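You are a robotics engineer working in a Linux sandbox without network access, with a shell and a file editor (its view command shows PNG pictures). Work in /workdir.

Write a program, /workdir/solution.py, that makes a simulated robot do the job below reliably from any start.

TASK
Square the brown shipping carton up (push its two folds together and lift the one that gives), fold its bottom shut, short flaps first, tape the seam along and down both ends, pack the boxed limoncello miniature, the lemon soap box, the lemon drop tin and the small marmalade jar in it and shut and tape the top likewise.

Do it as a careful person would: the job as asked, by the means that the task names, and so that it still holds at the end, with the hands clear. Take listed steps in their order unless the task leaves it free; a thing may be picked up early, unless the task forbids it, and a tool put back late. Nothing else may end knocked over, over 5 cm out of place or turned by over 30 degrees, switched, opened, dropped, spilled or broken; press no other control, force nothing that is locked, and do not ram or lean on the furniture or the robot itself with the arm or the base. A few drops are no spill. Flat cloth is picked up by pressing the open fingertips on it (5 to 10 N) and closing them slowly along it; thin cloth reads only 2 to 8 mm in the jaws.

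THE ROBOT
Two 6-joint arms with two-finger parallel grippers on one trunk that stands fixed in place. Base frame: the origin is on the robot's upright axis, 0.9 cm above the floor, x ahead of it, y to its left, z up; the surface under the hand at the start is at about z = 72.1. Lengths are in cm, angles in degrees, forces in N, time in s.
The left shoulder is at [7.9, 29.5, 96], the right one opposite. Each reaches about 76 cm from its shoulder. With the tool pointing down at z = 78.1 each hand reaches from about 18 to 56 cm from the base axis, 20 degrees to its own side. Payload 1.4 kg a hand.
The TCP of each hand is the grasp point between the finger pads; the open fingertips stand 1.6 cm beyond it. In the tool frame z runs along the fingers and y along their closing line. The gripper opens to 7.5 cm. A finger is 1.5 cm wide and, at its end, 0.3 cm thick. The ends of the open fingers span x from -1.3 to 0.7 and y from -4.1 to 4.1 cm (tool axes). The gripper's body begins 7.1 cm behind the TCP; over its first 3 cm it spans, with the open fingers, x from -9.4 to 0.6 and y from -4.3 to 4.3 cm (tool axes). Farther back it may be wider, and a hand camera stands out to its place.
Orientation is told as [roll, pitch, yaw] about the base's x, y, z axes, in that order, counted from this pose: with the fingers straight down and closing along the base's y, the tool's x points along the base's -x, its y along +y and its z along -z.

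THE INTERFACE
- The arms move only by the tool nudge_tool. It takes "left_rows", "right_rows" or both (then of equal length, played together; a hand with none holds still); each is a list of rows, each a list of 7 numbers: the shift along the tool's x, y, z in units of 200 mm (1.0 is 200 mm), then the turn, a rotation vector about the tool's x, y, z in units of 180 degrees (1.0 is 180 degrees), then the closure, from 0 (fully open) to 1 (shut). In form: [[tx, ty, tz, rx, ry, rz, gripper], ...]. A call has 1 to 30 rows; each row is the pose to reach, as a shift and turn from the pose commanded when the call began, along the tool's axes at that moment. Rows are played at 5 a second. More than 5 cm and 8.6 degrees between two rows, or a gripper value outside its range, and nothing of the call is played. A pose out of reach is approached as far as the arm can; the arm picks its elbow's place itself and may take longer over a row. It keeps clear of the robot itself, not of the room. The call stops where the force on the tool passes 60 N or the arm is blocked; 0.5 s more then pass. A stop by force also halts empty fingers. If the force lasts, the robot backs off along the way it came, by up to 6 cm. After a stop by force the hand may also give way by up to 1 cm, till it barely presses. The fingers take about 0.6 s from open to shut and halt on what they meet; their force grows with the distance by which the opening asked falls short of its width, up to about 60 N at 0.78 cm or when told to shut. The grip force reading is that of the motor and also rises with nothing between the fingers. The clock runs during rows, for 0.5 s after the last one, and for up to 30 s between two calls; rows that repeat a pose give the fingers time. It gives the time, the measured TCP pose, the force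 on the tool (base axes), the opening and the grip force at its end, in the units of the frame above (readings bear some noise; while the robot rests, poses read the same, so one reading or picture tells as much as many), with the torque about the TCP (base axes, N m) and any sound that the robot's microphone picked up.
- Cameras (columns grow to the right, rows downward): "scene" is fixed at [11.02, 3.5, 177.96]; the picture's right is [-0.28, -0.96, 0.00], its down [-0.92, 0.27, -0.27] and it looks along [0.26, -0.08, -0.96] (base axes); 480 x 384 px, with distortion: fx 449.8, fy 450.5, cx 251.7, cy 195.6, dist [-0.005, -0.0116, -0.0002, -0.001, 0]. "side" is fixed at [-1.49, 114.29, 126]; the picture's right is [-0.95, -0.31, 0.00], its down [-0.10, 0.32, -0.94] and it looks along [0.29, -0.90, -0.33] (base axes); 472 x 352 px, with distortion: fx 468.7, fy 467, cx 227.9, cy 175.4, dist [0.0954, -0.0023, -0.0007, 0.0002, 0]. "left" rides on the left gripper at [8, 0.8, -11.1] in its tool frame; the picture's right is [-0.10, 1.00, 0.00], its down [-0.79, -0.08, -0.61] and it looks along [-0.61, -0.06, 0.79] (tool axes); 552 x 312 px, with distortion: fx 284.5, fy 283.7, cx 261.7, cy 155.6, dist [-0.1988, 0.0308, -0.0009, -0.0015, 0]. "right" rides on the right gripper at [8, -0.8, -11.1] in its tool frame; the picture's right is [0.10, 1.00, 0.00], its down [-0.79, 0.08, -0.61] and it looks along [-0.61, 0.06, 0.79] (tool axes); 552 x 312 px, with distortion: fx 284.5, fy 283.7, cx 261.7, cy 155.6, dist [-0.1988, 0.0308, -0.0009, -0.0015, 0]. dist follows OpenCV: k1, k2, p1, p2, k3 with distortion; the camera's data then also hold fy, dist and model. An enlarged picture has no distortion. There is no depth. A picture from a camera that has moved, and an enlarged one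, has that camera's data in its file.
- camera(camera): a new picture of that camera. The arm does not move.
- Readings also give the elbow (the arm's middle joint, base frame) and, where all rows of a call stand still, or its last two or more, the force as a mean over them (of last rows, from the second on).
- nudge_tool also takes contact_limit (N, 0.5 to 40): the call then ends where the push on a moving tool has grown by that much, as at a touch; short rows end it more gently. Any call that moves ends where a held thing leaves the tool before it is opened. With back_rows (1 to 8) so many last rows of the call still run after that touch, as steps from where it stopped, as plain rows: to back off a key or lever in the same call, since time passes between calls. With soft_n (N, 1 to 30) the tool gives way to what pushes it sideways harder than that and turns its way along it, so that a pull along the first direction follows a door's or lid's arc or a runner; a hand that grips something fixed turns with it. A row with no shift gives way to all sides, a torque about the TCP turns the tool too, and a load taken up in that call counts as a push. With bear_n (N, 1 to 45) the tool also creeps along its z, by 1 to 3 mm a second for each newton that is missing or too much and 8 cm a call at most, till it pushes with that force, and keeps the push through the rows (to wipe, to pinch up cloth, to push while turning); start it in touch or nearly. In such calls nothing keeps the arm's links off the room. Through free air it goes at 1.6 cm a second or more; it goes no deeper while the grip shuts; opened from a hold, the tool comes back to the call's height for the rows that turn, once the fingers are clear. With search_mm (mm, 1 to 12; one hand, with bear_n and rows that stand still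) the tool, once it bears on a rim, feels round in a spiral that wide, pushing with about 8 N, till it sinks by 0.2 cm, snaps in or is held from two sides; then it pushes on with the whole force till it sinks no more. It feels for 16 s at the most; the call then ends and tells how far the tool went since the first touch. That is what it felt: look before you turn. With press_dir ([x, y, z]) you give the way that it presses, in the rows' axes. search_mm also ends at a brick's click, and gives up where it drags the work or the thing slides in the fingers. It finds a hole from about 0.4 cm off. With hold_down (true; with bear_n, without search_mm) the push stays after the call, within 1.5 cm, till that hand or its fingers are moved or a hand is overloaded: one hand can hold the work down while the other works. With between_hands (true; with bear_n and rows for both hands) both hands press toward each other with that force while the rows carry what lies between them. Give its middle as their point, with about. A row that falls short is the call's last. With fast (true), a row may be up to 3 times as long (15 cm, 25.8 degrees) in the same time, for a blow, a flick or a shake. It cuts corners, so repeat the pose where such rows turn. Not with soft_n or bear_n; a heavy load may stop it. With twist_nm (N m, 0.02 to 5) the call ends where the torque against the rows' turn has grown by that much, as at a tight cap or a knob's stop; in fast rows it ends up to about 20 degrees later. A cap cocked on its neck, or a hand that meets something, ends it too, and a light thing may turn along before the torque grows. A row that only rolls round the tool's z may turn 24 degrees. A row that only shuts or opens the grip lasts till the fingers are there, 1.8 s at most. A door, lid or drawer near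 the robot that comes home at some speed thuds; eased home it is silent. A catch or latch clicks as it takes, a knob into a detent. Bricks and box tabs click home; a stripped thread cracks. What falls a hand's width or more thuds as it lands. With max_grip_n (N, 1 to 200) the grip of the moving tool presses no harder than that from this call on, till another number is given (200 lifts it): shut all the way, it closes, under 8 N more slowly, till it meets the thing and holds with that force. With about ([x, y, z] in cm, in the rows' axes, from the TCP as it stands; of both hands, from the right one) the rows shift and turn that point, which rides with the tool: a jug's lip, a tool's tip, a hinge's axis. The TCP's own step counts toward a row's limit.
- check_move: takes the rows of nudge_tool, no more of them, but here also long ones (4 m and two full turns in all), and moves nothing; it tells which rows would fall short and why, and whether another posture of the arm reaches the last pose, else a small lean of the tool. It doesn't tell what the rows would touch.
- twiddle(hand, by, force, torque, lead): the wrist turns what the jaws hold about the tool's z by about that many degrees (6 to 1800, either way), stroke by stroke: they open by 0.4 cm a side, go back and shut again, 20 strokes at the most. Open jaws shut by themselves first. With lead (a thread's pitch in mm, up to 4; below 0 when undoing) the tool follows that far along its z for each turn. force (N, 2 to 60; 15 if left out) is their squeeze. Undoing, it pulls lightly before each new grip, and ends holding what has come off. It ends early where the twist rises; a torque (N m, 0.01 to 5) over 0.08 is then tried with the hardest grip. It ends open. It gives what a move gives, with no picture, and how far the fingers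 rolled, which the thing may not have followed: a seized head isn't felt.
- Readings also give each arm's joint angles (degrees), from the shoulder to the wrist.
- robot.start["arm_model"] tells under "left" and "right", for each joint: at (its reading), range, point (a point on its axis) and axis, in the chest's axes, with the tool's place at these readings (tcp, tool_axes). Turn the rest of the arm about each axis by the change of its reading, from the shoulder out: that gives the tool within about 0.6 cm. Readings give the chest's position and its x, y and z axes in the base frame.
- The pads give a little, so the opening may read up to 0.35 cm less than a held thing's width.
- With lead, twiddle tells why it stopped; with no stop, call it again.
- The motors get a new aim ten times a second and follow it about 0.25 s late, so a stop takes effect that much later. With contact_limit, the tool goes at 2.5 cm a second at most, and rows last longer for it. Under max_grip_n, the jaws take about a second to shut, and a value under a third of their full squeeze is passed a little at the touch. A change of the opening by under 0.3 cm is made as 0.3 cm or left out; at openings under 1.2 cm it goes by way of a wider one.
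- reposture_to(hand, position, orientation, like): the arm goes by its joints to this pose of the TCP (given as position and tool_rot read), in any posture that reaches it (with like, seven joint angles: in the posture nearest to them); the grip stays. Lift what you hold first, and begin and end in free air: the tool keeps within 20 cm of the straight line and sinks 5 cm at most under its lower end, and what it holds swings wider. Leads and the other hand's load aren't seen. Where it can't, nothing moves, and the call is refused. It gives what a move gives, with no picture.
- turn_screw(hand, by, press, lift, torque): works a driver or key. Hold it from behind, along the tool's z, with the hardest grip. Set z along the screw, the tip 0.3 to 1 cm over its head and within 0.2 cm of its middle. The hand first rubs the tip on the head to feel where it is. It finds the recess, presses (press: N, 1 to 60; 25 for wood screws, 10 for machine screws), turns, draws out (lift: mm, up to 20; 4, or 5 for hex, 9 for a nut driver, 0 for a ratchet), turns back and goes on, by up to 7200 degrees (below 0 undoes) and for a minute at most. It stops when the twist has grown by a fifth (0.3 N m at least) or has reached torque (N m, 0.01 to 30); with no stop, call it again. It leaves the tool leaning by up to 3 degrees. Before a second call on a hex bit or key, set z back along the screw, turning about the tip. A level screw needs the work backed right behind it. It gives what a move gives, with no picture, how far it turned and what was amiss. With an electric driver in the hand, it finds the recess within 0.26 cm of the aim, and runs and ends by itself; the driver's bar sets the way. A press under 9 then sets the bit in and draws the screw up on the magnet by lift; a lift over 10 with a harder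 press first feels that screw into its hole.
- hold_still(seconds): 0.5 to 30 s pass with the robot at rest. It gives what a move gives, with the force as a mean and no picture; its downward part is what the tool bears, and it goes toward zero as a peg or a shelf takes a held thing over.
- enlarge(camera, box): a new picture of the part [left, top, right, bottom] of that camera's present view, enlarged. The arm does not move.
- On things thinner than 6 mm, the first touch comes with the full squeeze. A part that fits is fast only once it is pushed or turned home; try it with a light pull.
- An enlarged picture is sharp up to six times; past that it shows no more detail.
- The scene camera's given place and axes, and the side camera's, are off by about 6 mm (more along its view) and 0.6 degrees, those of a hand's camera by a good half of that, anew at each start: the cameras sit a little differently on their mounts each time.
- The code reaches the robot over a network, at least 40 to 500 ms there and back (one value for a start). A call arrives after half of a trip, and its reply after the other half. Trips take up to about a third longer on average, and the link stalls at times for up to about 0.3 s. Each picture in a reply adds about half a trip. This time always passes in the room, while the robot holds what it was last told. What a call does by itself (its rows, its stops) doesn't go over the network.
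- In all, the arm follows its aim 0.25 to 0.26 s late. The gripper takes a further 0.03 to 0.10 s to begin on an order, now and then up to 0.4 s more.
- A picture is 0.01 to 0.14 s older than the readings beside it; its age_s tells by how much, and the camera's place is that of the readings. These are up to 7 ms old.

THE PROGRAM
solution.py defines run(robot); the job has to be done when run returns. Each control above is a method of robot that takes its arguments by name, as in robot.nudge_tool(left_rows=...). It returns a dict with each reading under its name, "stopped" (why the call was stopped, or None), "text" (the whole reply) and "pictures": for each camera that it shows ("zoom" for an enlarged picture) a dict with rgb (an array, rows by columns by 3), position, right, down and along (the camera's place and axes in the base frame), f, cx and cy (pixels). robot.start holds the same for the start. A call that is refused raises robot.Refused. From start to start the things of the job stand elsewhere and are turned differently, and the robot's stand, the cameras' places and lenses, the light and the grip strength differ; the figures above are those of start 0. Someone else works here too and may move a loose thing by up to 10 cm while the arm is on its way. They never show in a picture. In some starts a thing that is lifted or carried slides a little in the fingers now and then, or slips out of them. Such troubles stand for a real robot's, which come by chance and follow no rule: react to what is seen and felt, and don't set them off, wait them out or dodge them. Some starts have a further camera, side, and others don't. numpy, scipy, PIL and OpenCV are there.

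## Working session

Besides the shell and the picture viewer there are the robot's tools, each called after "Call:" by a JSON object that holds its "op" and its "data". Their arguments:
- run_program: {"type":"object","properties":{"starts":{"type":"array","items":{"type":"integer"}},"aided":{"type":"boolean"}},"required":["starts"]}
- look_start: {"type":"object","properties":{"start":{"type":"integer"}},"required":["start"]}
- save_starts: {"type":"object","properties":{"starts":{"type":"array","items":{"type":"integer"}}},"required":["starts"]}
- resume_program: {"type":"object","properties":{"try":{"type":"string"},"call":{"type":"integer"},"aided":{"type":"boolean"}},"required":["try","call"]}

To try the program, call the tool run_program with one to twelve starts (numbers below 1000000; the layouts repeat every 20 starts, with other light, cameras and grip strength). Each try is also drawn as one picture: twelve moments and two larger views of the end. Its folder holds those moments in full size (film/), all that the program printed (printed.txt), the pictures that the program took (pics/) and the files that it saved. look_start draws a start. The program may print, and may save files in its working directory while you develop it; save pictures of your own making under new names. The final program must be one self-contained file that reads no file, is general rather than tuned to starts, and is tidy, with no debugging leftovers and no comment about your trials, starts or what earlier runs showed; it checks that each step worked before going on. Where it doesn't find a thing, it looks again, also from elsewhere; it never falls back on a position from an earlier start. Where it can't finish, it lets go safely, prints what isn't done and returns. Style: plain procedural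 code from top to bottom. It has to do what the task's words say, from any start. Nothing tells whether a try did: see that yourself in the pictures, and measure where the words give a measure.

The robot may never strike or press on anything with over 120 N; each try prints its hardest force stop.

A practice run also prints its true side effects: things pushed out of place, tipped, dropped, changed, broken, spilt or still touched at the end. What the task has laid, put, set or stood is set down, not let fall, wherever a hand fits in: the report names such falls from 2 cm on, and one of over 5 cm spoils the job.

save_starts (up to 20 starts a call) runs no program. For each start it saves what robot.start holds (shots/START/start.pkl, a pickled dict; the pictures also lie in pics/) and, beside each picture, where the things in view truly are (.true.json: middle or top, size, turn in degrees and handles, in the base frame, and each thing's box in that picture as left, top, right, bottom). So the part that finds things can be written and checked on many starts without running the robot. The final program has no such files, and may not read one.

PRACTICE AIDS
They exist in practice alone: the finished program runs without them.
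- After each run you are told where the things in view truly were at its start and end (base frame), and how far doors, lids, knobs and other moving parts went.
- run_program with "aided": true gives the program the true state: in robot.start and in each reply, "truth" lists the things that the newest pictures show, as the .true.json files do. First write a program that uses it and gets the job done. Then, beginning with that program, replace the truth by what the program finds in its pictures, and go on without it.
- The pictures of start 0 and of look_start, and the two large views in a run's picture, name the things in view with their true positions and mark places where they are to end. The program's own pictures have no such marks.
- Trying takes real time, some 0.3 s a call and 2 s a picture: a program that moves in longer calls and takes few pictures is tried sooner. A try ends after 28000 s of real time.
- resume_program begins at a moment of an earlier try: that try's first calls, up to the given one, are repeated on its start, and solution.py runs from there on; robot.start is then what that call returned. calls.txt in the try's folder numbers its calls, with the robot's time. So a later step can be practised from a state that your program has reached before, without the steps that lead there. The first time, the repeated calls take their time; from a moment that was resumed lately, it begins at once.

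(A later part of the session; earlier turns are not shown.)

```bash
cd /workdir && cat src/handle.py
```

```text
# ---------------------------------------------------------------- turning the carton and folding its flaps

SHORT, LONG = ('left', 'right'), ('front', 'back')


def resting(K, angle=90.0, folds=None):
    """The pose, raised or lowered till the carton stands on the bench."""
    lowest = min(at(T, CUBE * half)[:, 2].min() for T, half in panels(K, angle, S['folds'] if folds is None else folds).values())
    return shifted(K, (S['table'] - lowest) * UP)


def fit_carton(K, views, spread, angle_spread, flaps, flap_spread):
    """How well the carton fits the views when it stands near this pose, and its state (pose, angle, folds) then."""
    def state(v):
        folds = {**S['folds'], **dict(zip(flaps, v[4:]))}
        return resting(shifted(turned(K, K[:3, 3], UP, v[2]), (*v[:2], 0)), v[3], folds), v[3], folds

    found, share, _ = fit_edges(lambda v: (list(panels(*state(v)).values()), [view['pose'] for view in views]),
                                [0, 0, 0, S['angle']] + [S['folds'].get(flap, 0) for flap in flaps],
                                [spread, spread, 4 * spread, angle_spread] + [flap_spread] * len(flaps), views, (45, 20, 8, 3, 2))
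    return share, state(found)


def see_carton(poses=None, spread=1.5, angle_spread=2.0, flaps=(), flap_spread=15.0):
    """Finds the carton again, first where it should be and then farther off, with its squareness and these flaps' angles."""
    poses, dice, best = poses or [S['carton']], np.random.default_rng(0), (0, None)
    views = [look('scene', poses[0][:3, 3], 26)]
    for wide in np.linspace(0, 1, 25) ** 0.5:
        for K in poses:
            K = shifted(turned(K, K[:3, 3], UP, 35 * wide * dice.normal()), 7 * wide * dice.normal(size=3))
            best = max(best, fit_carton(K, views, spread + 2 * wide, angle_spread + 8 * wide, flaps, flap_spread), key=lambda fit: fit[0])
        if best[0] > 0.6:
            break
    if best[0] < 0.4:
        raise Failed('the carton is not to be seen')
    note_carton(*best[1])
    if S.get('verbose'):
        print('   seen', fm(S['carton'][:3, 3]), 'az %.0f' % heading(S['carton'][:3, 0]), fm([S['angle']] + [S['folds'][f] for f in flaps]), 'share %.2f wide %.1f' % (best[0], wide))
    return S['carton']


def carton_is_at(K):
    """Whether the scene camera shows the carton in about this pose."""
    view = look('scene', K[:3, 3], 26)
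    share = fit_edges(lambda v: (list(panels(K @ small_move(v), v[6], S['folds']).values()), [view['pose']]),
                      [0] * 6 + [90], (0.7, 0.7, 0.7, 2.5, 2.5, 2.5, 3), [view], (16, 6, 3, 2))[1]
    print('%.2f' % share, end=' ')
    return share > 0.45


def surroundings(states, handled=()):
    """Settings for the clearance of a path along which the carton goes through these states (pose, angle, folds)."""
    shapes = [panels(*state) for state in states]
    moving = {name: (np.array([shape[name][0] for shape in shapes]), half) for name, (_, half) in shapes[0].items()}
    still = [box for name, thing in S['things'].items() if name != 'carton' for box in thing]
    return {'boxes': still + [box for name, box in moving.items() if name not in handled], 'handled': [moving[name] for name in handled]}


def flap_grips(flap):
    """Tool poses, in the carton's frame, that take a flap by its faces, and the way out from it."""
    F, half = panels(np.eye(4), S['angle'], S['folds'])[flap]
    out = vec(0, ENDS[flap[1]], 0)
    return [(F @ placed(out * (FLAP / 2 - 2.8) + (along * (half[0] - 2.5), 0, 0), rot(UP, slant) @ axes(-out, (side, 0, 0))), F[:3, :3] @ out,
             -abs(along) - abs(slant) / 60) for along in np.linspace(-1, 1, 7) for slant in range(-60, 61, 10) for side in (1, -1)]


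def corner_grips(flap):
    """Like flap_grips, for the ends of a flap on which the carton stands."""
    F, half = panels(np.eye(4), S['angle'], S['folds'])[flap]
    out = vec(0, ENDS[flap[1]], 0)
    return [(F @ placed(out * (FLAP / 2 - 2.6) + (end * (half[0] - 3.2), 0, 0), axes(out - (end * slope, 0, 0), -out)), F[:3, 0] * end * 1.2, 0)
            for end in (1, -1) for slope in (0.85, 0.95, 1.05)]


def plan_carry(K, goal, grips, opening):
    """The best way to take the carton from one pose to another: merit, hand, its path, and the first and last step with shut jaws."""
    tipping = K[2, :3] @ goal[2, :3] < 0.9
    way = [shifted(resting(between(K, goal, k / 9), S['angle']), tipping * (3 < k < 9) * UP) for k in range(10)]
    scene = surroundings([(T, S['angle'], S['folds']) for T in [K] + way + [goal]])
    if K[2, 1] < -0.9 and tipping:
        scene['boxes'] = [box for box in scene['boxes'] if abs(box[1][1] - FLAP / 2) > 0.01]
    way, (G, out, liking) = np.array(way), (np.array(part) for part in zip(*grips))
    loose = [(a, b) for a in range(4 if abs(K[2, 1]) < 0.5 else 1) for b in (8, 9)] if tipping else [(0, 9)]
    paths = []
    for first, last in loose:
        exact = way @ G[:, None]
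        R = exact[:, np.clip(np.arange(10), first, last), :3, :3]
        held = pose(exact[..., :3, 3] - exact[..., :3, 2] + R[..., 2], R)[:, [0, *range(10), 9]]
        held[:, 0, :3, 3] += 5 * out @ K[:3, :3].T
        held[:, -1, :3, 3] += 4.5 * out @ goal[:3, :3].T
        paths.append(held)
    paths, bonus = np.concatenate(paths), np.concatenate([liking - 0.2 * first - 0.4 * (9 - last) for first, last in loose])
    picks = {hand: choose(hand, paths, bonus, 2, opening=opening, partner=False, **scene) for hand in HANDS}
    hand = max(HANDS, key=lambda h: picks[h][1])
    k, merit = picks[hand]
    return merit, hand, list(paths[k]), *loose[k // len(G)]


def flap_point(flap, angle, along, radius, off=0.3):
    """A point just off the outer face of a flap that stands at this angle."""
    return at(panels(S['carton'], S['angle'], {flap: angle})[flap][0], (along, ENDS[flap[1]] * (radius - FLAP / 2), -BOARD / 2 - off))


def best_hand(paths, bonus=0.0, enough=2.0, hands=HANDS, **settings):
    """The hand that can best follow one of these paths, and that path's number; the other hand is parked."""
    picks = {hand: choose(hand, np.array(paths), bonus, enough, partner=False, **settings) for hand in hands}
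    hand = max(hands, key=lambda h: picks[h][1])
    park(other(hand))
    return hand, picks[hand][0]


def with_flap(flap, angle):
    return S['carton'], S['angle'], {**S['folds'], flap: angle}


def bend(flap, angle):
    """A hand takes a flap by its faces and turns it about its crease."""
    K, opening, now = S['carton'], 3.5, S['folds'].get(flap, 0.0)
    rest = resting_angle(angle)
    angles = [now, *np.linspace(now, angle, 5), rest, rest]
    turns = [panels(*with_flap(flap, a))[flap][0] @ inv(panels(*with_flap(flap, now))[flap][0]) @ K for a in angles]
    grips = flap_grips(flap)
    paths = [[T @ shifted(G, 4.5 * out * (k in (0, 7))) for k, T in enumerate(turns)] for G, out, _ in grips]
    hand, k = best_hand(paths, np.array([g[2] for g in grips]) / 3, opening=opening, **surroundings([with_flap(flap, a) for a in angles]))
    path = paths[k]
    travel(hand, path[0], opening)
    move(speed=6, **{hand: path[1]})
    grip(wait=5, **{hand: 0})
    move(speed=6, turn_speed=25, wait=2, **{hand: path[2:6]}); print('   bent', fl())
    move(speed=6, turn_speed=25, **{hand: path[6]})
    grip(**{hand: opening})
    move(speed=8, **{hand: path[7]})
    note_carton(*with_flap(flap, rest))


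def resting_angle(angle):
    """How far a flap stays bent after it has been bent so far."""
    return 0.6 * angle - 5


def fold_pair(walls, end, angle, stiffness):
    """The closed fingers of both hands push two opposite flaps in together, so that the carton stays where it is."""
    order = sorted(walls, key=lambda wall: panels(S['carton'])[wall][0][:3, 3] @ vec(0.7, -1, 0))
    flaps = {hand: (wall, end) for hand, wall in zip(HANDS, order)}
    now = min(S['folds'].get(flap, 0.0) for flap in flaps.values())
    angles = [now - 22, *np.linspace(now, angle, 6)]
    scene = surroundings([(S['carton'], S['angle'], {**S['folds'], **{flap: max(a, now) for flap in flaps.values()}}) for a in angles], flaps.values())
    turns, alongs = slanted(range(0, 360, 15), (5, 12, 18, 24, 32, 40, 50), range(0, 360, 20)), (-3, -1.5, 0, 1.5, 3)

    def radius(a):
        return np.interp(a, (90, 140), (5.8, 4.2))

    paths = {hand: np.concatenate([placed([flap_point(flap, a, along, radius(a)) for a in angles], turns) for along in alongs]) for hand, flap in flaps.items()}
    bonus = np.concatenate([-3 * turns[:, 2, 2] - 0.15 * abs(along) for along in alongs])
    paths = choose_pair(paths, {hand: bonus for hand in HANDS}, opening=0.1, touching=True, **scene)

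    def aim(hand, a, pushing):
        flap = flaps[hand]
        T = shifted(paths[hand][1], flap_point(flap, a, 0, radius(a)) - flap_point(flap, now, 0, radius(now)))
        torque = pushing * stiffness * np.clip(a - now + 5, 0, 0.4 * a + 8)
        return pressing(hand, T, (torque / radius(a) * panels(*with_flap(flap, a))[flap][0][:3, 2], TIP))

    for hand in HANDS:
        travel(hand, paths[hand][0], 0.1)
    for part in np.array_split(np.linspace(now - 15, angle, 16), 4):
        move(speed=5, wait=1, **{hand: [aim(hand, a, True) for a in part] for hand in HANDS}); true_carton('%.0f' % part[-1])
    shot()
    move(speed=8, **{hand: [aim(hand, a, False) for a in np.linspace(angle, resting_angle(angle) - 20, 8)] for hand in HANDS})
    true_carton('free')
    note_carton(S['carton'], S['angle'], {**S['folds'], **{flap: resting_angle(angle) for flap in flaps.values()}})
    park(*HANDS)


def crease(flap, angle):
    """The open jaws go down over a bent flap and its wall and press the two together."""
    now, radius = S['folds'][flap], 4.6
    angles = [now - 25, now, 100, 125]
    inward = panels(S['carton'], S['angle'])[flap[0]][0][:3, 2]
    paths, spots, bonus = [], [], []
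    for side in (1, -1):
        for along in (-4.5, -3, -1.5, 0, 1.5, 3, 4.5):
            for tilt in range(-30, 31, 5):
                for lean in (-8, 0, 8):
                    R = axes(-UP, np.cross(UP, side * inward)) @ rot((1, 0, 0), lean) @ rot((0, 1, 0), tilt)
                    spots.append((side, along))
                    paths.append(placed([flap_point(flap, a, along, radius) for a in angles], R, TIP + (0, side * 3.9, 0)))
                    bonus.append(-abs(tilt) / 30 - abs(lean) / 10)
    hand, k = best_hand(paths, np.array(bonus), opening=FULL_GAP, touching=True, **surroundings([with_flap(flap, max(a, now)) for a in angles], [flap]))
    path, (side, along) = list(paths[k]), spots[k]
    travel(hand, path[0], FULL_GAP)
    move(speed=4, **{hand: [pressing(hand, T, (-5 * (a > now) * UP, TIP)) for T, a in zip(path[1:], angles[1:])]})
    opening = radius * math.sin(math.radians(angle)) + BOARD
    T = placed(flap_point(flap, angle, along, radius, 0), path[0][:3, :3], TIP + (0, side * opening / 2, 0))
    move(speed=3, gaps={hand: opening}, wait=4, **{hand: pressing(hand, T, (-4 * UP, TIP))}); print('pinched %.2f of %.2f' % (gap(hand), opening), fl(), end='; ')
    move(speed=3, gaps={hand: FULL_GAP}, **{hand: path[-1]})
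    move(speed=8, **{hand: shifted(path[-1], 10 * UP)}); true_carton('free')
    note_carton(*with_flap(flap, resting_angle(angle)))


def seam_point(end, along, rise=0.0):
    return at(S['carton'], (along, ENDS[end] * (HEIGHT / 2 + BOARD / 2 + rise), 0))


def hold_shut(end, along):
    """The open fingers of the left hand, one on either side of the seam, press both long flaps down."""
    K, flaps = S['carton'], [(wall, end) for wall in LONG]
    turns = np.array([rot(K[:3, 2], lean) @ axes(-UP, side * K[:3, 0]) for side in (1, -1) for lean in range(-50, 51, 5)])
    paths = placed([seam_point(end, along, 9), seam_point(end, along)], turns)
    shut = (K, S['angle'], {**S['folds'], **{flap: 90 for flap in flaps}})
    above, T = paths[choose('left', paths, bonus=3 * turns[:, 2, 2], opening=FULL_GAP, touching=True, **surroundings([(K, S['angle'], S['folds']), shut], flaps))[0]]
    travel('left', above, FULL_GAP)
    move(speed=4, wait=2, left=[shifted(T, 5 * UP), pressing('left', shifted(T, 2 * UP), (-7 * UP, TIP)), pressing('left', T, (-16 * UP, TIP))])
    note_carton(*shut)
    return T
```

```bash
cd /workdir && cat src/see.py src/find.py
```

```text
# ---------------------------------------------------------------- pictures

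def project(view, points, camera=None):
    """Pixels and depths of points."""
    p = at(inv(view['pose'] if camera is None else camera), points)
    depth = np.maximum(p[..., 2], 0.5)
    x, y = np.clip(p[..., 0] / depth, -2.5, 2.5), np.clip(p[..., 1] / depth, -2.5, 2.5)
    k1, k2, p1, p2, k3 = view['dist']
    r = x * x + y * y
    gain = 1 + np.polyval([k3, k2, k1, 0], np.minimum(r, 2.5))
    bent = np.stack([x * gain + 2 * p1 * x * y + p2 * (r + 2 * x * x), y * gain + p1 * (r + 2 * y * y) + 2 * p2 * x * y], -1)
    return bent * view['focal'] + view['centre'], p[..., 2]


def sample(image, pixels, outside=0):
    pixels = np.asarray(pixels, np.float32)
    grid = pixels.reshape(-1, 1, 2) if pixels.ndim < 3 else pixels
    found = cv2.remap(np.asarray(image, np.float32), grid, None, cv2.INTER_LINEAR, borderValue=(outside,) * 3)
    return found.reshape(pixels.shape[:-1] + image.shape[2:])


CUBE = np.array([(x, y, z) for x in (-1, 1) for y in (-1, 1) for z in (-1, 1)], float)
STAR = np.vstack([np.eye(3), -np.eye(3), CUBE / math.sqrt(3)])
ROBOT_PARTS = (range(0, PALM, 2), range(1, PALM, 2), range(PALM, PALM + 12), range(PALM + 12, PALM + 15), [PALM + 15],
               range(-13, -9), range(-10, -3), range(-4, 0), [-1, PALM + 10])


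def paint(mask, view, points):
    """Marks the outline of these points in a mask."""
    pixels, depth = project(view, points)
    if (depth > 2.5).sum() > 2:
        cv2.fillConvexPoly(mask, cv2.convexHull(pixels[depth > 2.5].round().astype(np.int32)), 1)
    return mask


def camera_pose(view):
    carrier = corrected(view['owner'], view['read']) if view['owner'] in HANDS else np.eye(4)
    return carrier @ view['given'] @ S['mounts'][view['owner']]


def view_of(picture, owner):
    """A picture with its camera, its warmth and brightness, and a mask of where the robot shows in it."""
    rgb = np.asarray(picture['rgb'], np.float32)
    view = {'pose': pose(picture['position'], axes(picture['along'], picture['right'])), 'rgb': rgb,
            'focal': vec(picture['f'], picture.get('fy') or picture['f']), 'centre': vec(picture['cx'], picture['cy']),
            'dist': vec(*picture['dist']) if picture.get('dist') is not None else np.zeros(5)}
    view['owner'] = owner
    if owner in HANDS:
        view['read'] = read_pose(owner)
    view['given'] = inv(view.get('read', np.eye(4))) @ view['pose']
    view['pose'] = camera_pose(view)
    soft = np.log(cv2.GaussianBlur(rgb, (0, 0), 0.6) + 8)
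    view['warmth'], view['light'] = soft[..., 0] - soft[..., 2], soft[..., :2].mean(-1)
    view['hidden'] = np.zeros(rgb.shape[:2], np.uint8)
    for hand in HANDS:
        _, middles, radii = arm_balls(hand, measured(hand), gap(hand))
        for part in ROBOT_PARTS[:3] if hand == owner else ROBOT_PARTS:
            grown = radii[part] + (0.45 if hand == owner else 1.0)
            paint(view['hidden'], view, (middles[part, None] + STAR * grown[:, None, None]).reshape(-1, 3))
    return view


def look(camera='scene', middle=None, radius=26.0):
    """A new view; of the scene camera, enlarged round a point if one is given."""
    if middle is None:
        return view_of(S['robot'].camera(camera=camera)['pictures'][camera], camera)
    whole = view_of(S['robot'].start['pictures']['scene'], 'scene') if 'whole' not in S else S['whole']
    pixel, depth = project(whole, middle)
    size = vec(*whole['rgb'].shape[1::-1])
    half = size * min(0.5, whole['focal'][0] * radius / depth / size.min())
    pixel = np.clip(pixel, half, size - half)
    box = [int(v) for v in np.r_[pixel - half, pixel + half]]
    return view_of(S['robot'].enlarge(camera='scene', box=box)['pictures']['zoom'], 'scene')


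MAP_CELL = 0.5
MAP = np.stack(np.meshgrid(np.arange(-5, 105, MAP_CELL), np.arange(-105, 65, MAP_CELL), 0.0, indexing='ij'), -1)[:, :, 0]


def from_above(view, image, height, outside=0):
    """An image of the view laid on the map, as if all that it shows lay at this height."""
    return sample(image, project(view, MAP + UP * height)[0], outside)


def stamp(yaw, low, high):
    """A turned rectangle, given by two corners, as a kernel that takes the mean over the map."""
    cells = np.arange(-60, 61) * MAP_CELL
    local = np.stack(np.meshgrid(cells, cells, indexing='ij'), -1) @ rot(UP, yaw)[:2, :2]
    inside = ((local >= low) & (local <= high)).all(-1).astype(np.float32)
    return inside / inside.sum()


def mean_over(image, kernel):
    return cv2.filter2D(np.asarray(image, np.float32), -1, kernel, borderType=cv2.BORDER_CONSTANT)


# ---------------------------------------------------------------- fitting boxes to pictures

def cast(eye, targets, boxes):
    """For rays from the eye through the targets: the share of the way to the first hit, and the box and face axis hit."""
    share, which, face = np.full(len(targets), np.inf), np.full(len(targets), -1), np.zeros(len(targets), int)
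    for i, (T, half) in enumerate(boxes):
        start, way = at(inv(T), eye), (targets - eye) @ T[:3, :3] + 1e-9
        a, b = (-half - start) / way, (half - start) / way
        enter = np.minimum(a, b)
        hit = (enter.max(1) < np.maximum(a, b).min(1)) & (enter.max(1) < share) & (enter.max(1) > 0)
        share[hit], which[hit], face[hit] = enter.max(1)[hit], i, enter.argmax(1)[hit]
    return share, which, face


def edge_marks(view, camera, boxes):
    """Points on the visible edges of card panels: box, own place, normal in the picture and weights of the three cues."""
    which, local, along = [], [], []
    for i, (T, half) in enumerate(boxes):
        for axis in (0, 1):
            steps = np.linspace(0.4 - half[axis], half[axis] - 0.4, int(2.5 * half[axis]))
            for corner in CUBE[CUBE[:, axis] > 0] * half * (1 - np.eye(3)[axis]):
                local.append(corner + np.outer(steps, np.eye(3)[axis]))
                which += [i] * len(steps)
                along += [T[:3, axis]] * len(steps)
    which, local, along = np.array(which), np.vstack(local), np.array(along)
    points, eye = mark_places(boxes, which, local), camera[:3, 3]
    pixels, depth = project(view, points, camera)
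    aside = np.cross(along, points - eye)
    aside *= (0.6 * depth / view['focal'][0] / np.linalg.norm(aside, axis=1))[:, None]
    normal = project(view, points + aside, camera)[0] - pixels
    normal /= np.linalg.norm(normal, axis=1)[:, None] + 1e-9
    (_, box_a, face_a), (_, box_b, face_b) = cast(eye, points - aside, boxes), cast(eye, points + aside, boxes)
    facing = np.array([T[:3, 2] for T, _ in boxes])
    inner = (box_a >= 0) & (box_b >= 0)
    flap = np.array([abs(half[1] - FLAP / 2) < 0.3 for _, half in boxes] + [False])
    cut = (flap[box_a] & (face_a < 2)) * 1.0 - (flap[box_b] & (face_b < 2))
    outline = ((box_b >= 0) * 1.0 - (box_a >= 0)) * np.where(cut == 0, 1, 0.4)
    crease = inner & (face_a == 2) & (face_b == 2) & (np.abs((facing[box_a] * facing[box_b]).sum(1)) < 0.9)
    cues = np.column_stack([outline, 0.6 * cut, crease])
    keep = cues.any(1) & (depth > 3) & (sample(view['hidden'], pixels, 1) == 0) & ((1 - cast(eye, points, boxes)[0]) * depth < 0.05)
    return which[keep], local[keep], normal[keep], cues[keep]


def mark_places(boxes, which, local):
    T = np.array([box[0] for box in boxes])[which]
    return np.einsum('nij,nj->ni', T[:, :3, :3], local) + T[:, :3, 3]


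def edge_scores(view, pixels, normal, cues, reach):
    """How much each place, in half pixels along each mark's normal, looks like its edge (0 to 1)."""
    line = pixels[:, None] + normal[:, None] * np.arange(-reach - 1, reach + 1.1, 0.5)[:, None]
    warmth, light, hidden = sample(view['warmth'], line), sample(view['light'], line), sample(view['hidden'], line, 1) > 0
    warmth, light = (warmth[:, 4:] - warmth[:, :-4]) / 0.12, (light[:, 4:] - light[:, :-4]) / 0.15
    step = np.maximum(cues[:, :1] * warmth + cues[:, 1:2] * light + cues[:, 2:] * np.abs(light), 0)
    return np.where(hidden[:, 4:] | hidden[:, :-4], 0.1, step ** 2 / (1 + step ** 2))


def best_shift(scores, slopes, middle, spread):
    """The change of the unknowns that brings most marks on to edges, by a random search that narrows."""
    dice = np.random.default_rng(0)
    mean, cover, half = middle * 0, np.diag(spread ** 2), scores.shape[1] // 2
    cover *= min(1, (half / 4) ** 2 / np.mean((slopes ** 2) @ spread ** 2))
    for blur in np.geomspace(half / 5, 1.5, 9):
        table = ndimage.gaussian_filter1d(ndimage.maximum_filter1d(scores, 1 + int(blur), 1), blur / 1.5, 1, mode='constant')
        tries = dice.multivariate_normal(mean, cover, 500)
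        place = np.clip(np.round(2 * tries @ slopes.T).astype(int) + half, 0, 2 * half)
        merit = table[np.arange(len(table)), place].mean(1) - 0.004 * (((tries - middle) / spread) ** 2).sum(1)
        elite = tries[np.argsort(-merit)[:50]]
        mean, cover = elite.mean(0), 0.85 * np.atleast_2d(np.cov(elite.T)) + 0.15 * cover
    return mean


def fit_edges(model, guess, spread, views, reaches=(30, 12, 3, 2)):
    """Fits the unknowns of model(x) -> (boxes, cameras); gives them, the share of marks on edges and their information."""
    x, spread = np.array(guess, float), np.array(spread, float)
    for reach in reaches:
        boxes, cameras = model(x)
        marks = [edge_marks(view, camera, boxes) for view, camera in zip(views, cameras)]
        used = [i for i, m in enumerate(marks) if len(m[0]) > 10]
        if not used:
            return x, 0.0, np.diag(spread ** -2)

        def pixels(values):
            boxes, cameras = model(values)
            return [project(views[i], mark_places(boxes, *marks[i][:2]), cameras[i])[0] for i in used]

        now, normal = pixels(x), np.vstack([marks[i][2] for i in used])
        slopes = np.column_stack([((np.vstack(pixels(x + d)) - np.vstack(now)) * normal).sum(1) for d in np.eye(len(x)) * 0.01]) / 0.01
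        scores = np.vstack([edge_scores(views[i], p, *marks[i][2:], reach) for i, p in zip(used, now)])
        if reach > 4:
            x = x + best_shift(scores, slopes, guess - x, spread)
            continue
        sharp = (scores / (1 - scores) + 1e-6) ** 3
        offset = sharp @ np.arange(-reach, reach + 0.1, 0.5) / sharp.sum(1)
        change = 0 * x
        for _ in range(6):
            weight = scores.max(1) ** 2 / (1 + ((offset - slopes @ change) / 0.7) ** 2) ** 2
            information = 0.1 * (slopes.T * weight) @ slopes + np.diag(spread ** -2)
            change = np.linalg.solve(information, 0.1 * slopes.T @ (weight * offset) + (guess - x) / spread ** 2)
        x = x + change
    return x, np.mean((scores.max(1) > 0.4) & (np.abs(offset - slopes @ change) < 1.2)), information
# ---------------------------------------------------------------- finding the flat carton, and calibration on it

FLAT_ANGLE = 2.0


def lying(x, y, yaw, angle, table):
    """The pose of the carton as it lies on its front wall."""
    return pose((x, y, table + BOARD + WIDTH / 2 * math.sin(math.radians(angle))), rot(UP, yaw))


def bench_colour(view):
    """Warmth of the bare bench top in this view."""
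    near = (np.abs(MAP[..., :2] - (52, -15)) < (20, 35)).all(-1) & (from_above(view, view['hidden'], S['table'], 1) == 0)
    counts, steps = np.histogram(from_above(view, view['warmth'], S['table'])[near], 40, (-0.4, 0.4))
    return steps[np.argmax(ndimage.gaussian_filter1d(counts * 1.0, 1.5))] + 0.01


def find_flat_carton(view):
    """Pose of the flat carton, the bench height by its size, and how well it fits."""
    z = S['table'] + 1
    seen = from_above(view, view['hidden'], z, 1) == 0
    warmth = from_above(view, view['warmth'], z) - bench_colour(view)
    light = from_above(view, view['light'], z) - np.percentile(view['light'], 75)
    card = np.where((warmth > 0.3) & (warmth < 1.1) & (light > -0.6), 1.0, -1.0) * seen
    tries = []
    for yaw in range(0, 180, 4):
        inner, outer = stamp(yaw, (-18.5, -12.5), (18.5, 12.5)), stamp(yaw, (-22.5, -16.5), (22.5, 16.5))
        merit = mean_over(card, 2.0 * (inner > 0) - (outer > 0))
        tries.append((merit.max(), yaw, *MAP[np.unravel_index(merit.argmax(), merit.shape)][:2]))
    _, yaw, x, y = max(tries)
    print_of = [np.std(warmth[seen & (np.linalg.norm(MAP - vec(x, y, 0) - s * 7 * toward(yaw), axis=-1) < 6)]) for s in (1, -1)]
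    yaw = wrap(yaw + 180 * (print_of[1] > print_of[0]))
    found, share, _ = fit_edges(lambda v: (list(panels(lying(*v[:3], FLAT_ANGLE, v[3]), FLAT_ANGLE).values()), [view['pose']]),
                                (x, y, yaw, S['table']), (1, 1, 3, 1), [view], (10, 3, 2))
    return lying(*found[:3], FLAT_ANGLE, found[3]), found[3], share


def fingertip_pixels(views):
    """Where the tips of the open fingers show in the views of one hand: (point of the tool, pixel) pairs."""
    light, pairs = np.median([v['light'] for v in views], 0), []
    for side in (1, -1):
        tip = vec(0.7, 3.87 * side, 1.6)
        corner = project(views[0], tip, views[0]['given'])[0].astype(int) - 32
        patch = light[corner[1]:corner[1] + 75, corner[0]:corner[0] + 64]
        dark, bright = np.percentile(patch[50:], 10), np.median(patch[:25])
        labels, count = ndimage.label(patch < (dark + bright) / 2)
        rows, columns = np.nonzero(labels == 1 + np.argmax(np.bincount(labels[-1], minlength=2)[1:]))
        if bright - dark > 0.3 and len(rows) and rows.min() > 1:
            pairs.append((tip, corner + vec(columns[rows <= rows.min() + 1].mean(), rows.min() - 0.5)))
    return pairs


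def viewpoints(hand, target, count):
    """Clear hand poses, as unlike each other as may be, from which the hand's camera sees a point."""
    q = np.random.default_rng(0).uniform((-40, -30, 35, -75, 30, -105), (85, 80, 150, 78, 150, 105), (250000, 6))
    T = tool_pose(hand, q)
    sight = target - T[:, :3, 3] - T[:, :3, :3] @ vec(8, 0, -11.1)
    far = np.linalg.norm(sight, axis=1)
    good = ((T[:, :3, :3] @ unit((-0.5, 0, 0.87)) * sight).sum(1) > 0.99 * far) & (far > 25) & (far < 36) & (-sight[:, 2] > 0.6 * far)
    q, T = q[good], T[good]
    q = q[(clearance(hand, T, FULL_GAP)[1] > 5) & (np.abs(solve_arm(hand, T)[0] - q).max(1) < 1)]
    if len(q) < count:
        raise Failed('the %s hand gets no view of the carton' % hand)
    picks = [np.argmin(q[:, 5])]
    while len(picks) < count:
        picks.append(np.argmax(np.linalg.norm((q[:, None] - q[picks]) / q.std(0), axis=2).min(1)))
    return tool_pose(hand, q[sorted(picks, key=lambda i: q[i, 5])])


def small_move(v):
    return pose(v[:3], from_rotvec(v[3:6]))


def adjust(K, views, reaches):
    """Finds joint offsets, camera mounts and bench height from views of the flat carton; gives the carton's pose."""
    boxes, fixes = list(panels(K, FLAT_ANGLE).values()), []
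    for view in views:
        view['pose'] = camera_pose(view)
        x, share, information = fit_edges(lambda v: (boxes, [view['pose'] @ small_move(v)]), np.zeros(6), (1.5, 1.5, 1.5, 4, 4, 4),
                                          [view], reaches)
        if share > 0.5:
            fixes.append((view, inv(view['pose'] @ small_move(x)) @ K, np.linalg.cholesky(information).T))
    if any(sum(view['owner'] == hand for view, _, _ in fixes) < 3 for hand in HANDS):
        raise Failed('the hand cameras do not show the carton well')
    own = {hand: [view for view in views if view['owner'] == hand] for hand in HANDS}
    tips = [(own[hand][0], *pair) for hand in HANDS for pair in fingertip_pixels(own[hand])]
    guess = np.r_[K[:2, 3], heading(K[:3, 0]), S['table'], np.zeros(30)]
    spread = np.r_[2, 2, 3, 2, np.tile((0.7, 0.8, 0.9, 2.5, 2.5, 2.5), 2), np.tile((0.3, 0.3, 0.45, 0.35, 0.35, 0.35), 3) * np.repeat((1, 1, 1.6), 6)]

    def take(x):
        S['offsets'] = {'left': x[4:10], 'right': x[10:16]}
        S['mounts'] = {'left': small_move(x[16:]), 'right': small_move(x[22:]), 'scene': small_move(x[28:])}
        S['table'] = x[3]
        return lying(*x[:3], FLAT_ANGLE, x[3])

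    def misfit(x):
        back, parts = inv(take(x)), [(x - guess) / spread]
        for view, carton_seen, weight in fixes:
            miss = carton_seen @ back @ camera_pose(view)
            parts.append(weight @ np.r_[miss[:3, 3], rotvec(miss[:3, :3])])
        for view, tip, pixel in tips:
            parts.append(project(view, tip, view['given'] @ S['mounts'][view['owner']])[0] - pixel)
        return np.concatenate(parts)

    found = optimize.least_squares(misfit, guess, loss='soft_l1', f_scale=2, x_scale=spread, max_nfev=15)
    if S.get('verbose'):
        print('   calibrated on', len(fixes), 'of', len(views), 'tips', len(tips), 'cost %.0f' % found.cost, 'table %.2f' % found.x[3], np.round(found.x[4:16], 1))
    return take(found.x)


def park(*hands):
    for hand in hands:
        T = tool_pose(hand, vec(-25, -25, 85, 70, 90, 0))
        if apart(T, S['aim'][hand])[0] > 3:
            travel(hand, T)


def calibrate(K):
    """Looks at the flat carton from many postures, to learn where the hands and cameras truly are."""
    views = []
    for hand in HANDS:
        for T in viewpoints(hand, K[:3, 3], 9):
            travel(hand, T, FULL_GAP)
            note(S['robot'].hold_still(seconds=0.5))
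            views.append(look(hand))
        park(hand)
    views.append(look('scene', K[:3, 3]))
    for reaches in ((45, 20, 8, 3, 2), (6, 3, 2, 2)):
        K = adjust(K, views, reaches)
    S['aim'] = {hand: corrected(hand, S['sent'][hand]) for hand in HANDS}
    return K, views
```

```bash
cd /workdir && cat src/square.py src/tape.py; for f in e10 t1 t2 t3 t4 p1; do echo "#### $f"; cat exp/$f.py; done
```

```text
# ---------------------------------------------------------------- squaring the carton

def note_carton(K, angle, folds=None):
    S['carton'], S['angle'] = K, angle
    S['folds'] = S.get('folds', {}) if folds is None else folds
    S['things']['carton'] = list(panels(K, angle, S['folds']).values())


def see_lying(angle, angle_spread, spread=1.5):
    """Finds the carton again as it lies on its front wall; gives the frame of that wall's middle on the bench."""
    wall = bench_frame()
    view = look('scene', S['carton'][:3, 3], 30)

    def carton(v):
        return lying(*(vec(*v[:2], 0) + WIDTH / 2 * math.cos(math.radians(v[3])) * toward(v[2]))[:2], v[2], v[3], S['table'])

    found, share, _ = fit_edges(lambda v: (list(panels(carton(v), v[3]).values()), [view['pose']]),
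                                (*wall[:2, 3], heading(wall[:3, 0]), angle), (spread, spread, 4 * spread, angle_spread), [view], (45, 20, 8, 3, 2))
    if S.get('verbose'):
        print('   lying', np.round(carton(found)[:3, 3], 1), np.round(found[2:], 1), 'share %.2f' % share)
    note_carton(carton(found), found[3])
    return bench_frame()


def bench_frame():
    C = S['carton'] @ pose((-WIDTH / 2 * math.cos(math.radians(S['angle'])), 0, 0))
    C[2, 3] = S['table']
    return C


def feel_bench(hand, T, spot):
    """Lowers a fingertip from just above the bench on to it; how much higher than thought it stands there."""
    move(speed=6, **{hand: shifted(T, 0.8 * UP)})
    move(speed=2, wait=2, **{hand: pressing(hand, shifted(T, -0.2 * UP), (-2 * UP, spot))})
    return at(measured(hand), spot)[2] - S['table']


def pin_lower_flap():
    """Slips a fingertip of the left hand between the two layers and presses the lower flap on the bench."""
    C, spot = bench_frame(), TIP + (0, -4, 0)
    edge = -HEIGHT / 2 - FLAP
    turns = slanted(heading(C[:3, 1]) - np.arange(0, 51, 10), (44, 48, 52, 56), [-90])
    R = turns[choose('left', placed(at(C, [(2, edge - 1.5, 0), (2, edge + 2, 0.4)]), turns, spot), enough=1.5, opening=FULL_GAP,
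                     touching=True, bonus=2 * turns[:, :, 2] @ C[:3, 1])[0]]

    def tip_at(y, z):
        return placed(at(C, (2, edge + y, z)), R, spot)

    travel('left', tip_at(-1.5, 4), FULL_GAP)
    rise = feel_bench('left', tip_at(-1.5, 0), spot)
    dbg('table', 'left', spot, C)
    move(left=[tip_at(-1.5, rise + 1), tip_at(-0.6, rise + 0.8)], speed=2, wait=1)
    dbg('up', 'left', spot, C)
    rise -= at(measured('left'), spot)[2] - S['table'] - rise - 0.8
    move(left=[tip_at(0.6, rise + 0.75)], speed=1.5)
    dbg('in', 'left', spot, C); look('left')
    move(left=[tip_at(2.6, rise + 0.15)], speed=1.5)
    dbg('in', 'left', spot, C); look('left')
    move(left=pressing('left', measured('left'), (-6 * UP, spot)), speed=3, wait=1)
    dbg('press', 'left', spot, C); look('left')


def fold_lifter(C, points):
    """The turn of the right hand with which its lower finger goes under the raised fold, and that finger's tip."""
    spot = TIP + (0, -3.9, 0)
    turns = slanted(heading(-C[:3, 0]) + np.arange(-30, 11, 10), (34, 40, 46), (-105, -90, -75, -60))
    face = turns[:, :, 1] @ C[:3, :3]
    return turns[choose('right', placed(at(C, points), turns, spot), enough=1.5, opening=FULL_GAP, touching=True,
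                        bonus=face[:, 2] - 3 * np.abs(face[:, 1]))[0]], spot


def fold_place(angle, reach=WIDTH):
    return vec(LENGTH / 2 + reach * math.cos(math.radians(angle)), 0, reach * math.sin(math.radians(angle)))


def lift_fold():
    """With the lower flap pinned, lifts the raised fold so that the creases start to give."""
    C = see_lying(FLAT_ANGLE, 0.1)
    R, spot = fold_lifter(C, [(27.5, -3, 0), (23, -3, 7)])

    def tip_at(x, z):
        return placed(at(C, (x, -3, z)), R, spot)

    travel('right', tip_at(27.5, 4), FULL_GAP)
    rise = feel_bench('right', tip_at(27.5, 0), spot)
    move(right=[tip_at(27.3, rise), tip_at(25, rise)], speed=2)
    dbg('under', 'right', spot, C)
    move(right=[tip_at(24.7, rise + 2), tip_at(24, rise + 5)], speed=3, wait=1)
    dbg('lifted', 'right', spot, C); shot(); true_carton('lifted')
    move(right=[tip_at(25.5, rise + 1), tip_at(28, rise + 1)], speed=4)
    there = measured('left')
    move(left=[there, shifted(there, -2.5 * C[:3, 1] + 0.5 * UP), shifted(there, -4 * C[:3, 1] + 5 * UP)], speed=5)


def push_folds(goal=85):
    """The left hand stands against the left fold while the right one pushes the other fold toward it and up."""
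    C = bench_frame()
    turns = slanted(heading(C[:3, 0]) + np.arange(0, 61, 10), (20, 25, 30, 35, 40), range(30, 106, 15))
    face = turns[:, :, 1] @ C[:3, :3]
    face *= np.sign(face[:, :1])
    P = placed(at(C, [(-12.3, 0, 5), (-12.3, 0, 0)]), turns)
    stop = P[choose('left', P, enough=1.5, opening=0.1, touching=True, bonus=-3 * np.abs(face[:, 2] - 0.3) - 2 * np.abs(face[:, 1]))[0]]
    travel('left', stop[0], 0.1)
    move(left=[stop[1], pressing('left', stop[1], (-5 * UP, TIP))], speed=5)
    R, spot = fold_lifter(C, [(27.5, 0, 1), fold_place(goal, 13.5)])
    move(right=[placed(at(C, p), R, spot) for p in ((28, 0, 0.6), (23, 0, 0.6))], speed=4)
    for p in [(21.5, 0, 0.8), (20, 0, 1.5), (18.5, 0, 3), (17.5, 0, 6), (16.5, 0, 9), fold_place(70, 13) - (2, 0, 0), fold_place(goal, 13) - (2, 0, 0)]:
        move(right=placed(at(C, p), R, spot), speed=3)
        dbg('', 'left', TIP, C, end=' '); dbg('', 'right', spot, C, end=' '); true_carton('')
    shot()
    move(right=[placed(at(C, p), R, spot) for p in (fold_place(60, 13), fold_place(30, 14), (27, 0, 4))], speed=6)
    move(left=[stop[1], shifted(stop[0], -2 * C[:3, 0])])
# ---------------------------------------------------------------- the tape gun

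ROLLER, ROLLER_RADIUS, GUN_WEIGHT, GUN_MIDDLE = vec(10.6, -6.15, 2.9), 1.2, 4.7, vec(-1, -0.5, 2.5)
GUN_BALLS = np.array([(*(2.8 * toward(a))[:2], 2.9, 3.1) for a in range(0, 360, 45)] + [(x, -2.75, 2.9, 1.8) for x in (-11, -14, -17.3)]
                     + [(6.5, -3.5, 2.9, 2.2)])
GUN_GRIP = placed((-7.2, -2.75, 0.9), rot((0, 1, 0), -20) @ down(180))


def gun_at(point, way, pitch):
    """The gun's pose with its roller at a point, heading this way, its handle tilted forward from upright."""
    R = axes(np.cross(UP, way), -UP * math.cos(math.radians(pitch)) - way * math.sin(math.radians(pitch)))
    return placed(point, R, ROLLER)


def note_gun(G):
    S['gun'] = G
    S['things']['gun'] = [(G @ pose(p), vec(*half)) for p, half in (
        ((0, 0, 2.9), (5, 5, 2.9)), ((8, -4.5, 2.9), (3.8, 2.8, 2.9)), ((-12.3, -2.75, 2.9), (6.5, 1.4, 1.8)))]


def swing_gun(goal):
    """Turns the gun about its roll as it lies on the bench."""
    G = S['gun']
    grips = [placed((x, -2.75, 1.2), rot((0, 1, 0), -lean) @ down()) for x in (-9, -12) for lean in range(0, 51, 10)]
    way = [between(G, goal, t) for t in np.linspace(0, 1, 5)]
    paths = np.array([[T @ H for T in [shifted(G, 7 * UP)] + way + [shifted(goal, 7 * UP)]] for H in grips])
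    del S['things']['gun']
    path = list(paths[choose('right', paths, opening=6, touching=True)[0]])
    note_gun(G)
    travel('right', path[0], 6)
    move(right=path[1], speed=6, wait=1)
    grip(right=0, wait=5)
    move(right=[pressing('right', T, (3 * UP, TIP)) for T in path[1:-1]] + [path[-2]], speed=8, turn_speed=25, wait=2)
    grip(right=6)
    move(right=path[-1], speed=8)
    note_gun(goal)


def bearing(G, push=(0, 0, 0)):
    """The right hand's aim that holds the gun in this pose and pushes so with its roller."""
    return pressing('right', G @ GUN_GRIP, (GUN_WEIGHT * UP, at(inv(GUN_GRIP), GUN_MIDDLE)), (push, at(inv(GUN_GRIP), ROLLER)))


def take_gun():
    """Turns the gun till the right hand can take its handle with the camera to the front, and lifts it."""
    moves = sorted(((back, left, turn) for back in range(0, 21, 2) for left in range(0, 13, 2) for turn in range(-30, 81, 10)),
                   key=lambda m: np.linalg.norm(vec(1, 1.3, 0.05) * m))
    for back, left, turn in moves:
        G = S['gun'] @ pose((-back, left, 0), rot(UP, turn))
        if solve_arm('right', np.array([shifted(G, z * UP) @ GUN_GRIP for z in (0, 8)]))[1].min() > 12:
            break
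    print('gun move', back, left, turn)
    if back or left or turn:
        swing_gun(G)
    travel('right', shifted(G, 7 * UP) @ GUN_GRIP, 7)
    look('right'); print('gun err', fm((inv(G) @ gun0())[:3, 3]), '%.1f' % heading((inv(G) @ gun0())[:3, 0]))
    move(right=G @ GUN_GRIP, speed=6, wait=2)
    grip(right=0, wait=5)
    del S['things']['gun']
    S['held']['right'] = np.column_stack([at(inv(GUN_GRIP), GUN_BALLS[:, :3]), GUN_BALLS[:, 3]])
    move(right=[bearing(shifted(G, z * UP)) for z in (1, 7)], speed=8, wait=2)


def lay_gun():
    """Lays the gun back where it was taken."""
    G = S['gun']
    travel('right', bearing(shifted(G, 7 * UP)))
    move(right=[bearing(shifted(G, 0.5 * UP)), G @ GUN_GRIP], speed=3, wait=2)
    grip(right=7)
    move(right=shifted(G, 7 * UP) @ GUN_GRIP, speed=8)
    S['held']['right'] = None
    note_gun(G)
#### e10
#use base plan see find square dev
def run(robot):
    robot=dev_begin(robot,STATE); S['whole']=look(); note_carton(S['carton'],2); C=see_lying(2,0.1)
    e=C[:3,0]
    turns = slanted(heading(C[:3, 0]) + np.arange(0, 31, 10), (30,35), range(-30, 31, 15))
    face = turns[:, :, 1] @ C[:3, :3]
    P = placed(at(C, [(-11.8, -1, 5), (-11.8, -1, 0)]), turns)
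    stop = P[choose('left', P, enough=1, opening=6, touching=True, bonus=-10 * np.abs(face[:, 2]) - 5 * np.abs(face[:, 0]))[0]]
    travel('left', stop[0], 6)
    move(left=[stop[1], pressing('left', stop[1], (-5 * UP, TIP))], speed=5)
    turns = slanted(heading(-C[:3, 0]) + np.arange(-30, 1, 10), (35, 40,45,50,55,60), range(-30, 31, 15))
    face = turns[:, :, 1] @ C[:3, :3]
    P = placed(at(C, [(27.5, 0, 5), (27.5, 0, 0),fold_place(90)]), turns)
    R = turns[choose('right', P, enough=1, opening=6, touching=True, bonus=-10 * np.abs(face[:, 2]) - 5 * np.abs(face[:, 0])+turns[:,2,2])[0]]
    travel('right',placed(at(C,(27.5,-1,3)),R),6)
    move(right=[placed(at(C,p),R) for p in ((27.5,-1,0.1),(24,-1,0.1))],speed=3)
    for a,F in ((2,23),(12,23),(22,20),(35,15),(50,11),(65,9),(80,7)):
        move(left=pressing('left',stop[1],(-10*UP+0.9*F*e,TIP)),right=pressing('right',placed(at(C,fold_place(a)-(1,1,0.5)),R),(-F*e,TIP)),speed=4,wait=2)
    shot()
    move(right=[placed(at(C,p),R) for p in (fold_place(45,16),fold_place(20,17))],speed=6); true_carton('free')
    move(left=[stop[1],shifted(stop[0],-2*e+5*UP)])
    C=see_lying(28,10)
    S['R']=R; checkpoint('open')
    turns=slanted(heading(C[:3,1])-np.arange(0,51,10),(40,45,50,55,60),range(-90,91,15))
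    RL=turns[choose('left',placed(at(C,[(2,-15,3),(2,-11.3,0.4)]),turns),enough=1.5,opening=0.1,touching=True)[0]]
    travel('left',placed(at(C,(2,-15,3)),RL),0.1)
    move(left=[placed(at(C,p),RL) for p in ((2,-14,1.5),(2,-11.3,1.5))],speed=4)
    move(left=pressing('left',placed(at(C,(2,-11.3,0.3)),RL),(-12*UP,TIP)),speed=4); true_carton('pinned')
    move(right=[placed(at(C,p),R) for p in ((28,-2,1),(24,-2,1))],speed=6); shot()
    def to(*angles,r=13):
        move(right=[placed(at(C,fold_place(a,r)-(0,2,0)),R) for a in angles],speed=8,wait=2)
    to(20,40,60,80,95); dbg('', 'right', TIP, C, end=' '); true_carton('95'); to(70,50,30); true_carton('free')
    to(50,70,95); note(robot.hold_still(seconds=20)); true_carton('95 held'); to(70,50,30); true_carton('free'); note(robot.hold_still(seconds=20)); true_carton('later')
    checkpoint('pinned'); to(50,70,95)
    for a in (120,140,150):
        to(*range(a-45,a+1,15)); dbg('', 'right', TIP, C, end=' '); true_carton(str(a)); shot(); to(*range(a-15,a-76,-15)); true_carton('free')
    checkpoint('over')
#### t1
#use base plan see find square handle tape dev
def run(robot):
    robot=dev_begin(robot,STATE); S['whole']=look()
    TRUTH.setdefault('blue tape gun',dict(centre=[56.7,-51.5,75],yaw=-3,foot_top_z=[72,78],call=0))
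    G=gun0(); G[2,3]=S['table']; S['G0']=G; S['things'].pop('blue tape gun',None); note_gun(G)
    peek('scene',at(G,(5,-3,4)),10)
    take_gun(); look('right'); H=GUN_GRIP; show('lift','right')
    K=S['carton']; u=-K[:3,0]; top=seam_point('bottom',0)
    def A(s,z,th,F=vec(0,0,0)): return bearing(gun_at(top+u*s+UP*z,u,th),F)
    def rep(t):
        G=measured('right')@inv(H); d=at(G,ROLLER)-top
        print(t,'roller',fm([d@u,d@np.cross(UP,u),d[2]]),'F',fm(force('right'),0),fl())
    travel('right',A(-16,-3,14)); move(right=A(-15,-5,12),speed=6,wait=2); rep('off'); shot(cam='scene'); shot(); look('right')
    checkpoint('gun')
    move(right=A(-12.55,-5,12,4*u),speed=3,wait=4); rep('wall'); shot(top-12*u,12)
    move(right=A(-12.55,-1,14,4*u),speed=3,wait=2); rep('up'); shot(top-12*u,12)
    move(right=[A(-11.35-1.2*math.cos(a),1.2*math.sin(a),18,4*(u*math.cos(a)-UP*math.sin(a))) for a in np.radians([0,30,60,90])],speed=3,wait=2); rep('edge'); shot(top-12*u,12)
    move(right=A(-6,1.2,18,-6*UP),speed=3,wait=2); rep('top'); shot(top-12*u,12,cam='scene'); shot(top-12*u,12)
    true_carton(''); print([k for k,t in TRUTH.items() if 'tape' in k]); checkpoint('top')
#### t2
#use base plan see find square handle tape dev
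def run(robot):
    robot=dev_begin(robot,STATE); S['whole']=look(); H=GUN_GRIP
    K=shifted(S['carton'],(-0.7,0.3,0)); note_carton(K,S['angle']); u=-K[:3,0]; top=seam_point('bottom',0); v=np.cross(UP,u)
    def Gp(s,z,th): return gun_at(top+u*s+UP*z,u,th)
    def A(s,z,th,F=vec(0,0,0)): return bearing(Gp(s,z,th),F)
    def rep(t):
        G=measured('right')@inv(H); d=at(G,ROLLER)-top
        print(t,'roller',fm([d@u,d@v,d[2]]),'pitch %.0f'%math.degrees(math.atan2(-G[:3,0]@u,-G[2,0])),'F',fm([force('right')@a for a in (u,v,UP)],0),fl())
    L=measured('left'); move(left=[L,shifted(L,5*u+6*UP),shifted(L,8*u+8*UP-8*v)],speed=8); look('left'); rep('free')
    turns=slanted(range(0,360,15),(20,30,40,50,60),range(0,360,20))
    mates=np.array([Gp(s,1.2,p)@H for s,p in ((-7,18),(-3,22),(2,28),(7,36),(12,48))]+[Gp(13,-5,52)@H])
    paths=np.concatenate([placed([top+u*s-6.3*v]*6,turns) for s in (-4,0,4)])
    T=paths[choose('left',paths,bonus=-2*paths[:,0,2,2],opening=0.1,touching=True,partner=mates)[0]][0]
    travel('left',shifted(T,3*UP),0.1); move(left=[T,pressing('left',T,(-8*UP,TIP)),pressing('left',T,(-18*UP,TIP))],speed=5,wait=2); dbg('hold','left',TIP,K)
    for s,p in ((-2,24),(3,30),(8,38),(11,44)):
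        move(right=A(s,1.2,p,-6*UP+2*u),speed=4,wait=1); rep(s)
    shot(top+6*u,14); shot(top+6*u,14,cam='scene'); true_carton(''); checkpoint('end')
    move(right=[A(11.35+1.2*math.sin(a),1.2*math.cos(a),52,4*(-u*math.sin(a)-UP*math.cos(a))+2*(u*math.cos(a)-UP*math.sin(a))) for a in np.radians([0,30,60,90])],speed=3,wait=2); rep('edge'); shot(top+12*u,12)
    move(right=A(12.55,-5.5,55,-4*u-2*UP),speed=3,wait=2); rep('down'); shot(top+12*u-3*UP,10); true_carton(''); checkpoint('down')
    for p in (45,35,25):
        move(right=A(12.55,-5.5,p,-4*u-2*UP),speed=3,wait=2); rep(p); shot(top+12*u-3*UP,10)
    move(right=A(16,-6,25),speed=3,wait=2); rep('off'); shot(top+12*u-3*UP,10); true_carton('')
    checkpoint('off')
#### t3
#use base plan see find square handle tape dev
def run(robot):
    robot=dev_begin(robot,STATE); S['whole']=look(); H=GUN_GRIP
    L=measured('left'); move(left=[L,shifted(L,6*UP)],speed=8); park('left')
    lay_gun(); look('right'); print('gun err', fm((inv(S['gun']) @ gun0())[:3, 3])); park('right')
    K=see_carton(); shot(radius=16); top=seam_point('bottom',0); e=K[:3,0]
    inspect('left',top-11*e-3*UP,-e); park('left')
    inspect('right',top+11*e-3*UP,e); park('right'); true_carton('')
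    checkpoint('taped')
#### t4
#use base plan see find square handle tape dev
def run(robot):
    robot=dev_begin(robot,STATE); S['whole']=look(); H=GUN_GRIP
    K=S['carton']; u=-K[:3,0]; top=seam_point('bottom',0); v=np.cross(UP,u)
    def Gp(s,z,th): return gun_at(top+u*s+UP*z-0.7*v,u,th)
    def A(s,z,th,F=vec(0,0,0)): return bearing(Gp(s,z,th),F)
    def rep(t):
        G=measured('right')@inv(H); d=at(G,ROLLER)-top
        print(t,'roller',fm([d@u,d@v,d[2]]),'pitch %.0f'%math.degrees(math.atan2(-G[:3,0]@u,-G[2,0])),'F',fm([force('right')@a for a in (u,v,UP)],0))
    move(left=pressing('left',measured('left'),(-28*UP,TIP)),speed=4,wait=2); dbg('hold','left',TIP,K)
    for p,F in ((55,4),(55,7),(65,4),(65,7)):
        move(right=A(12.55,-5,p,-F*u),speed=4,wait=1)
        move(right=A(12.55,-1.5,p,-F*u),speed=1.5,wait=3); rep((p,F))
        move(right=A(12.55,-5,p,-F*u),speed=1.5,wait=1)
    shot(top+12*u-3*UP,10); shot(top+12*u-3*UP,10,cam='scene'); true_carton('')
#### p1
#use base plan see find square handle tape dev
def run(robot):
    robot=dev_begin(robot,STATE); S['whole']=look(); S['verbose']=False
    global resting_angle, shot
    shot=lambda *a,**k:None
    resting_angle=lambda a: 0.5*a
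    see_carton()
    for flap,angles in ((('right','bottom'),(-60,60,-25)),(('left','bottom'),(35,-15,-35,60))):
        for a in angles:
            bend(flap,a); park(*HANDS); look(); K,ang,f=true_carton('after %d'%a)
            note_carton(resting(K,ang,f),ang,{k:v for k,v in f.items() if abs(v)>2})
```

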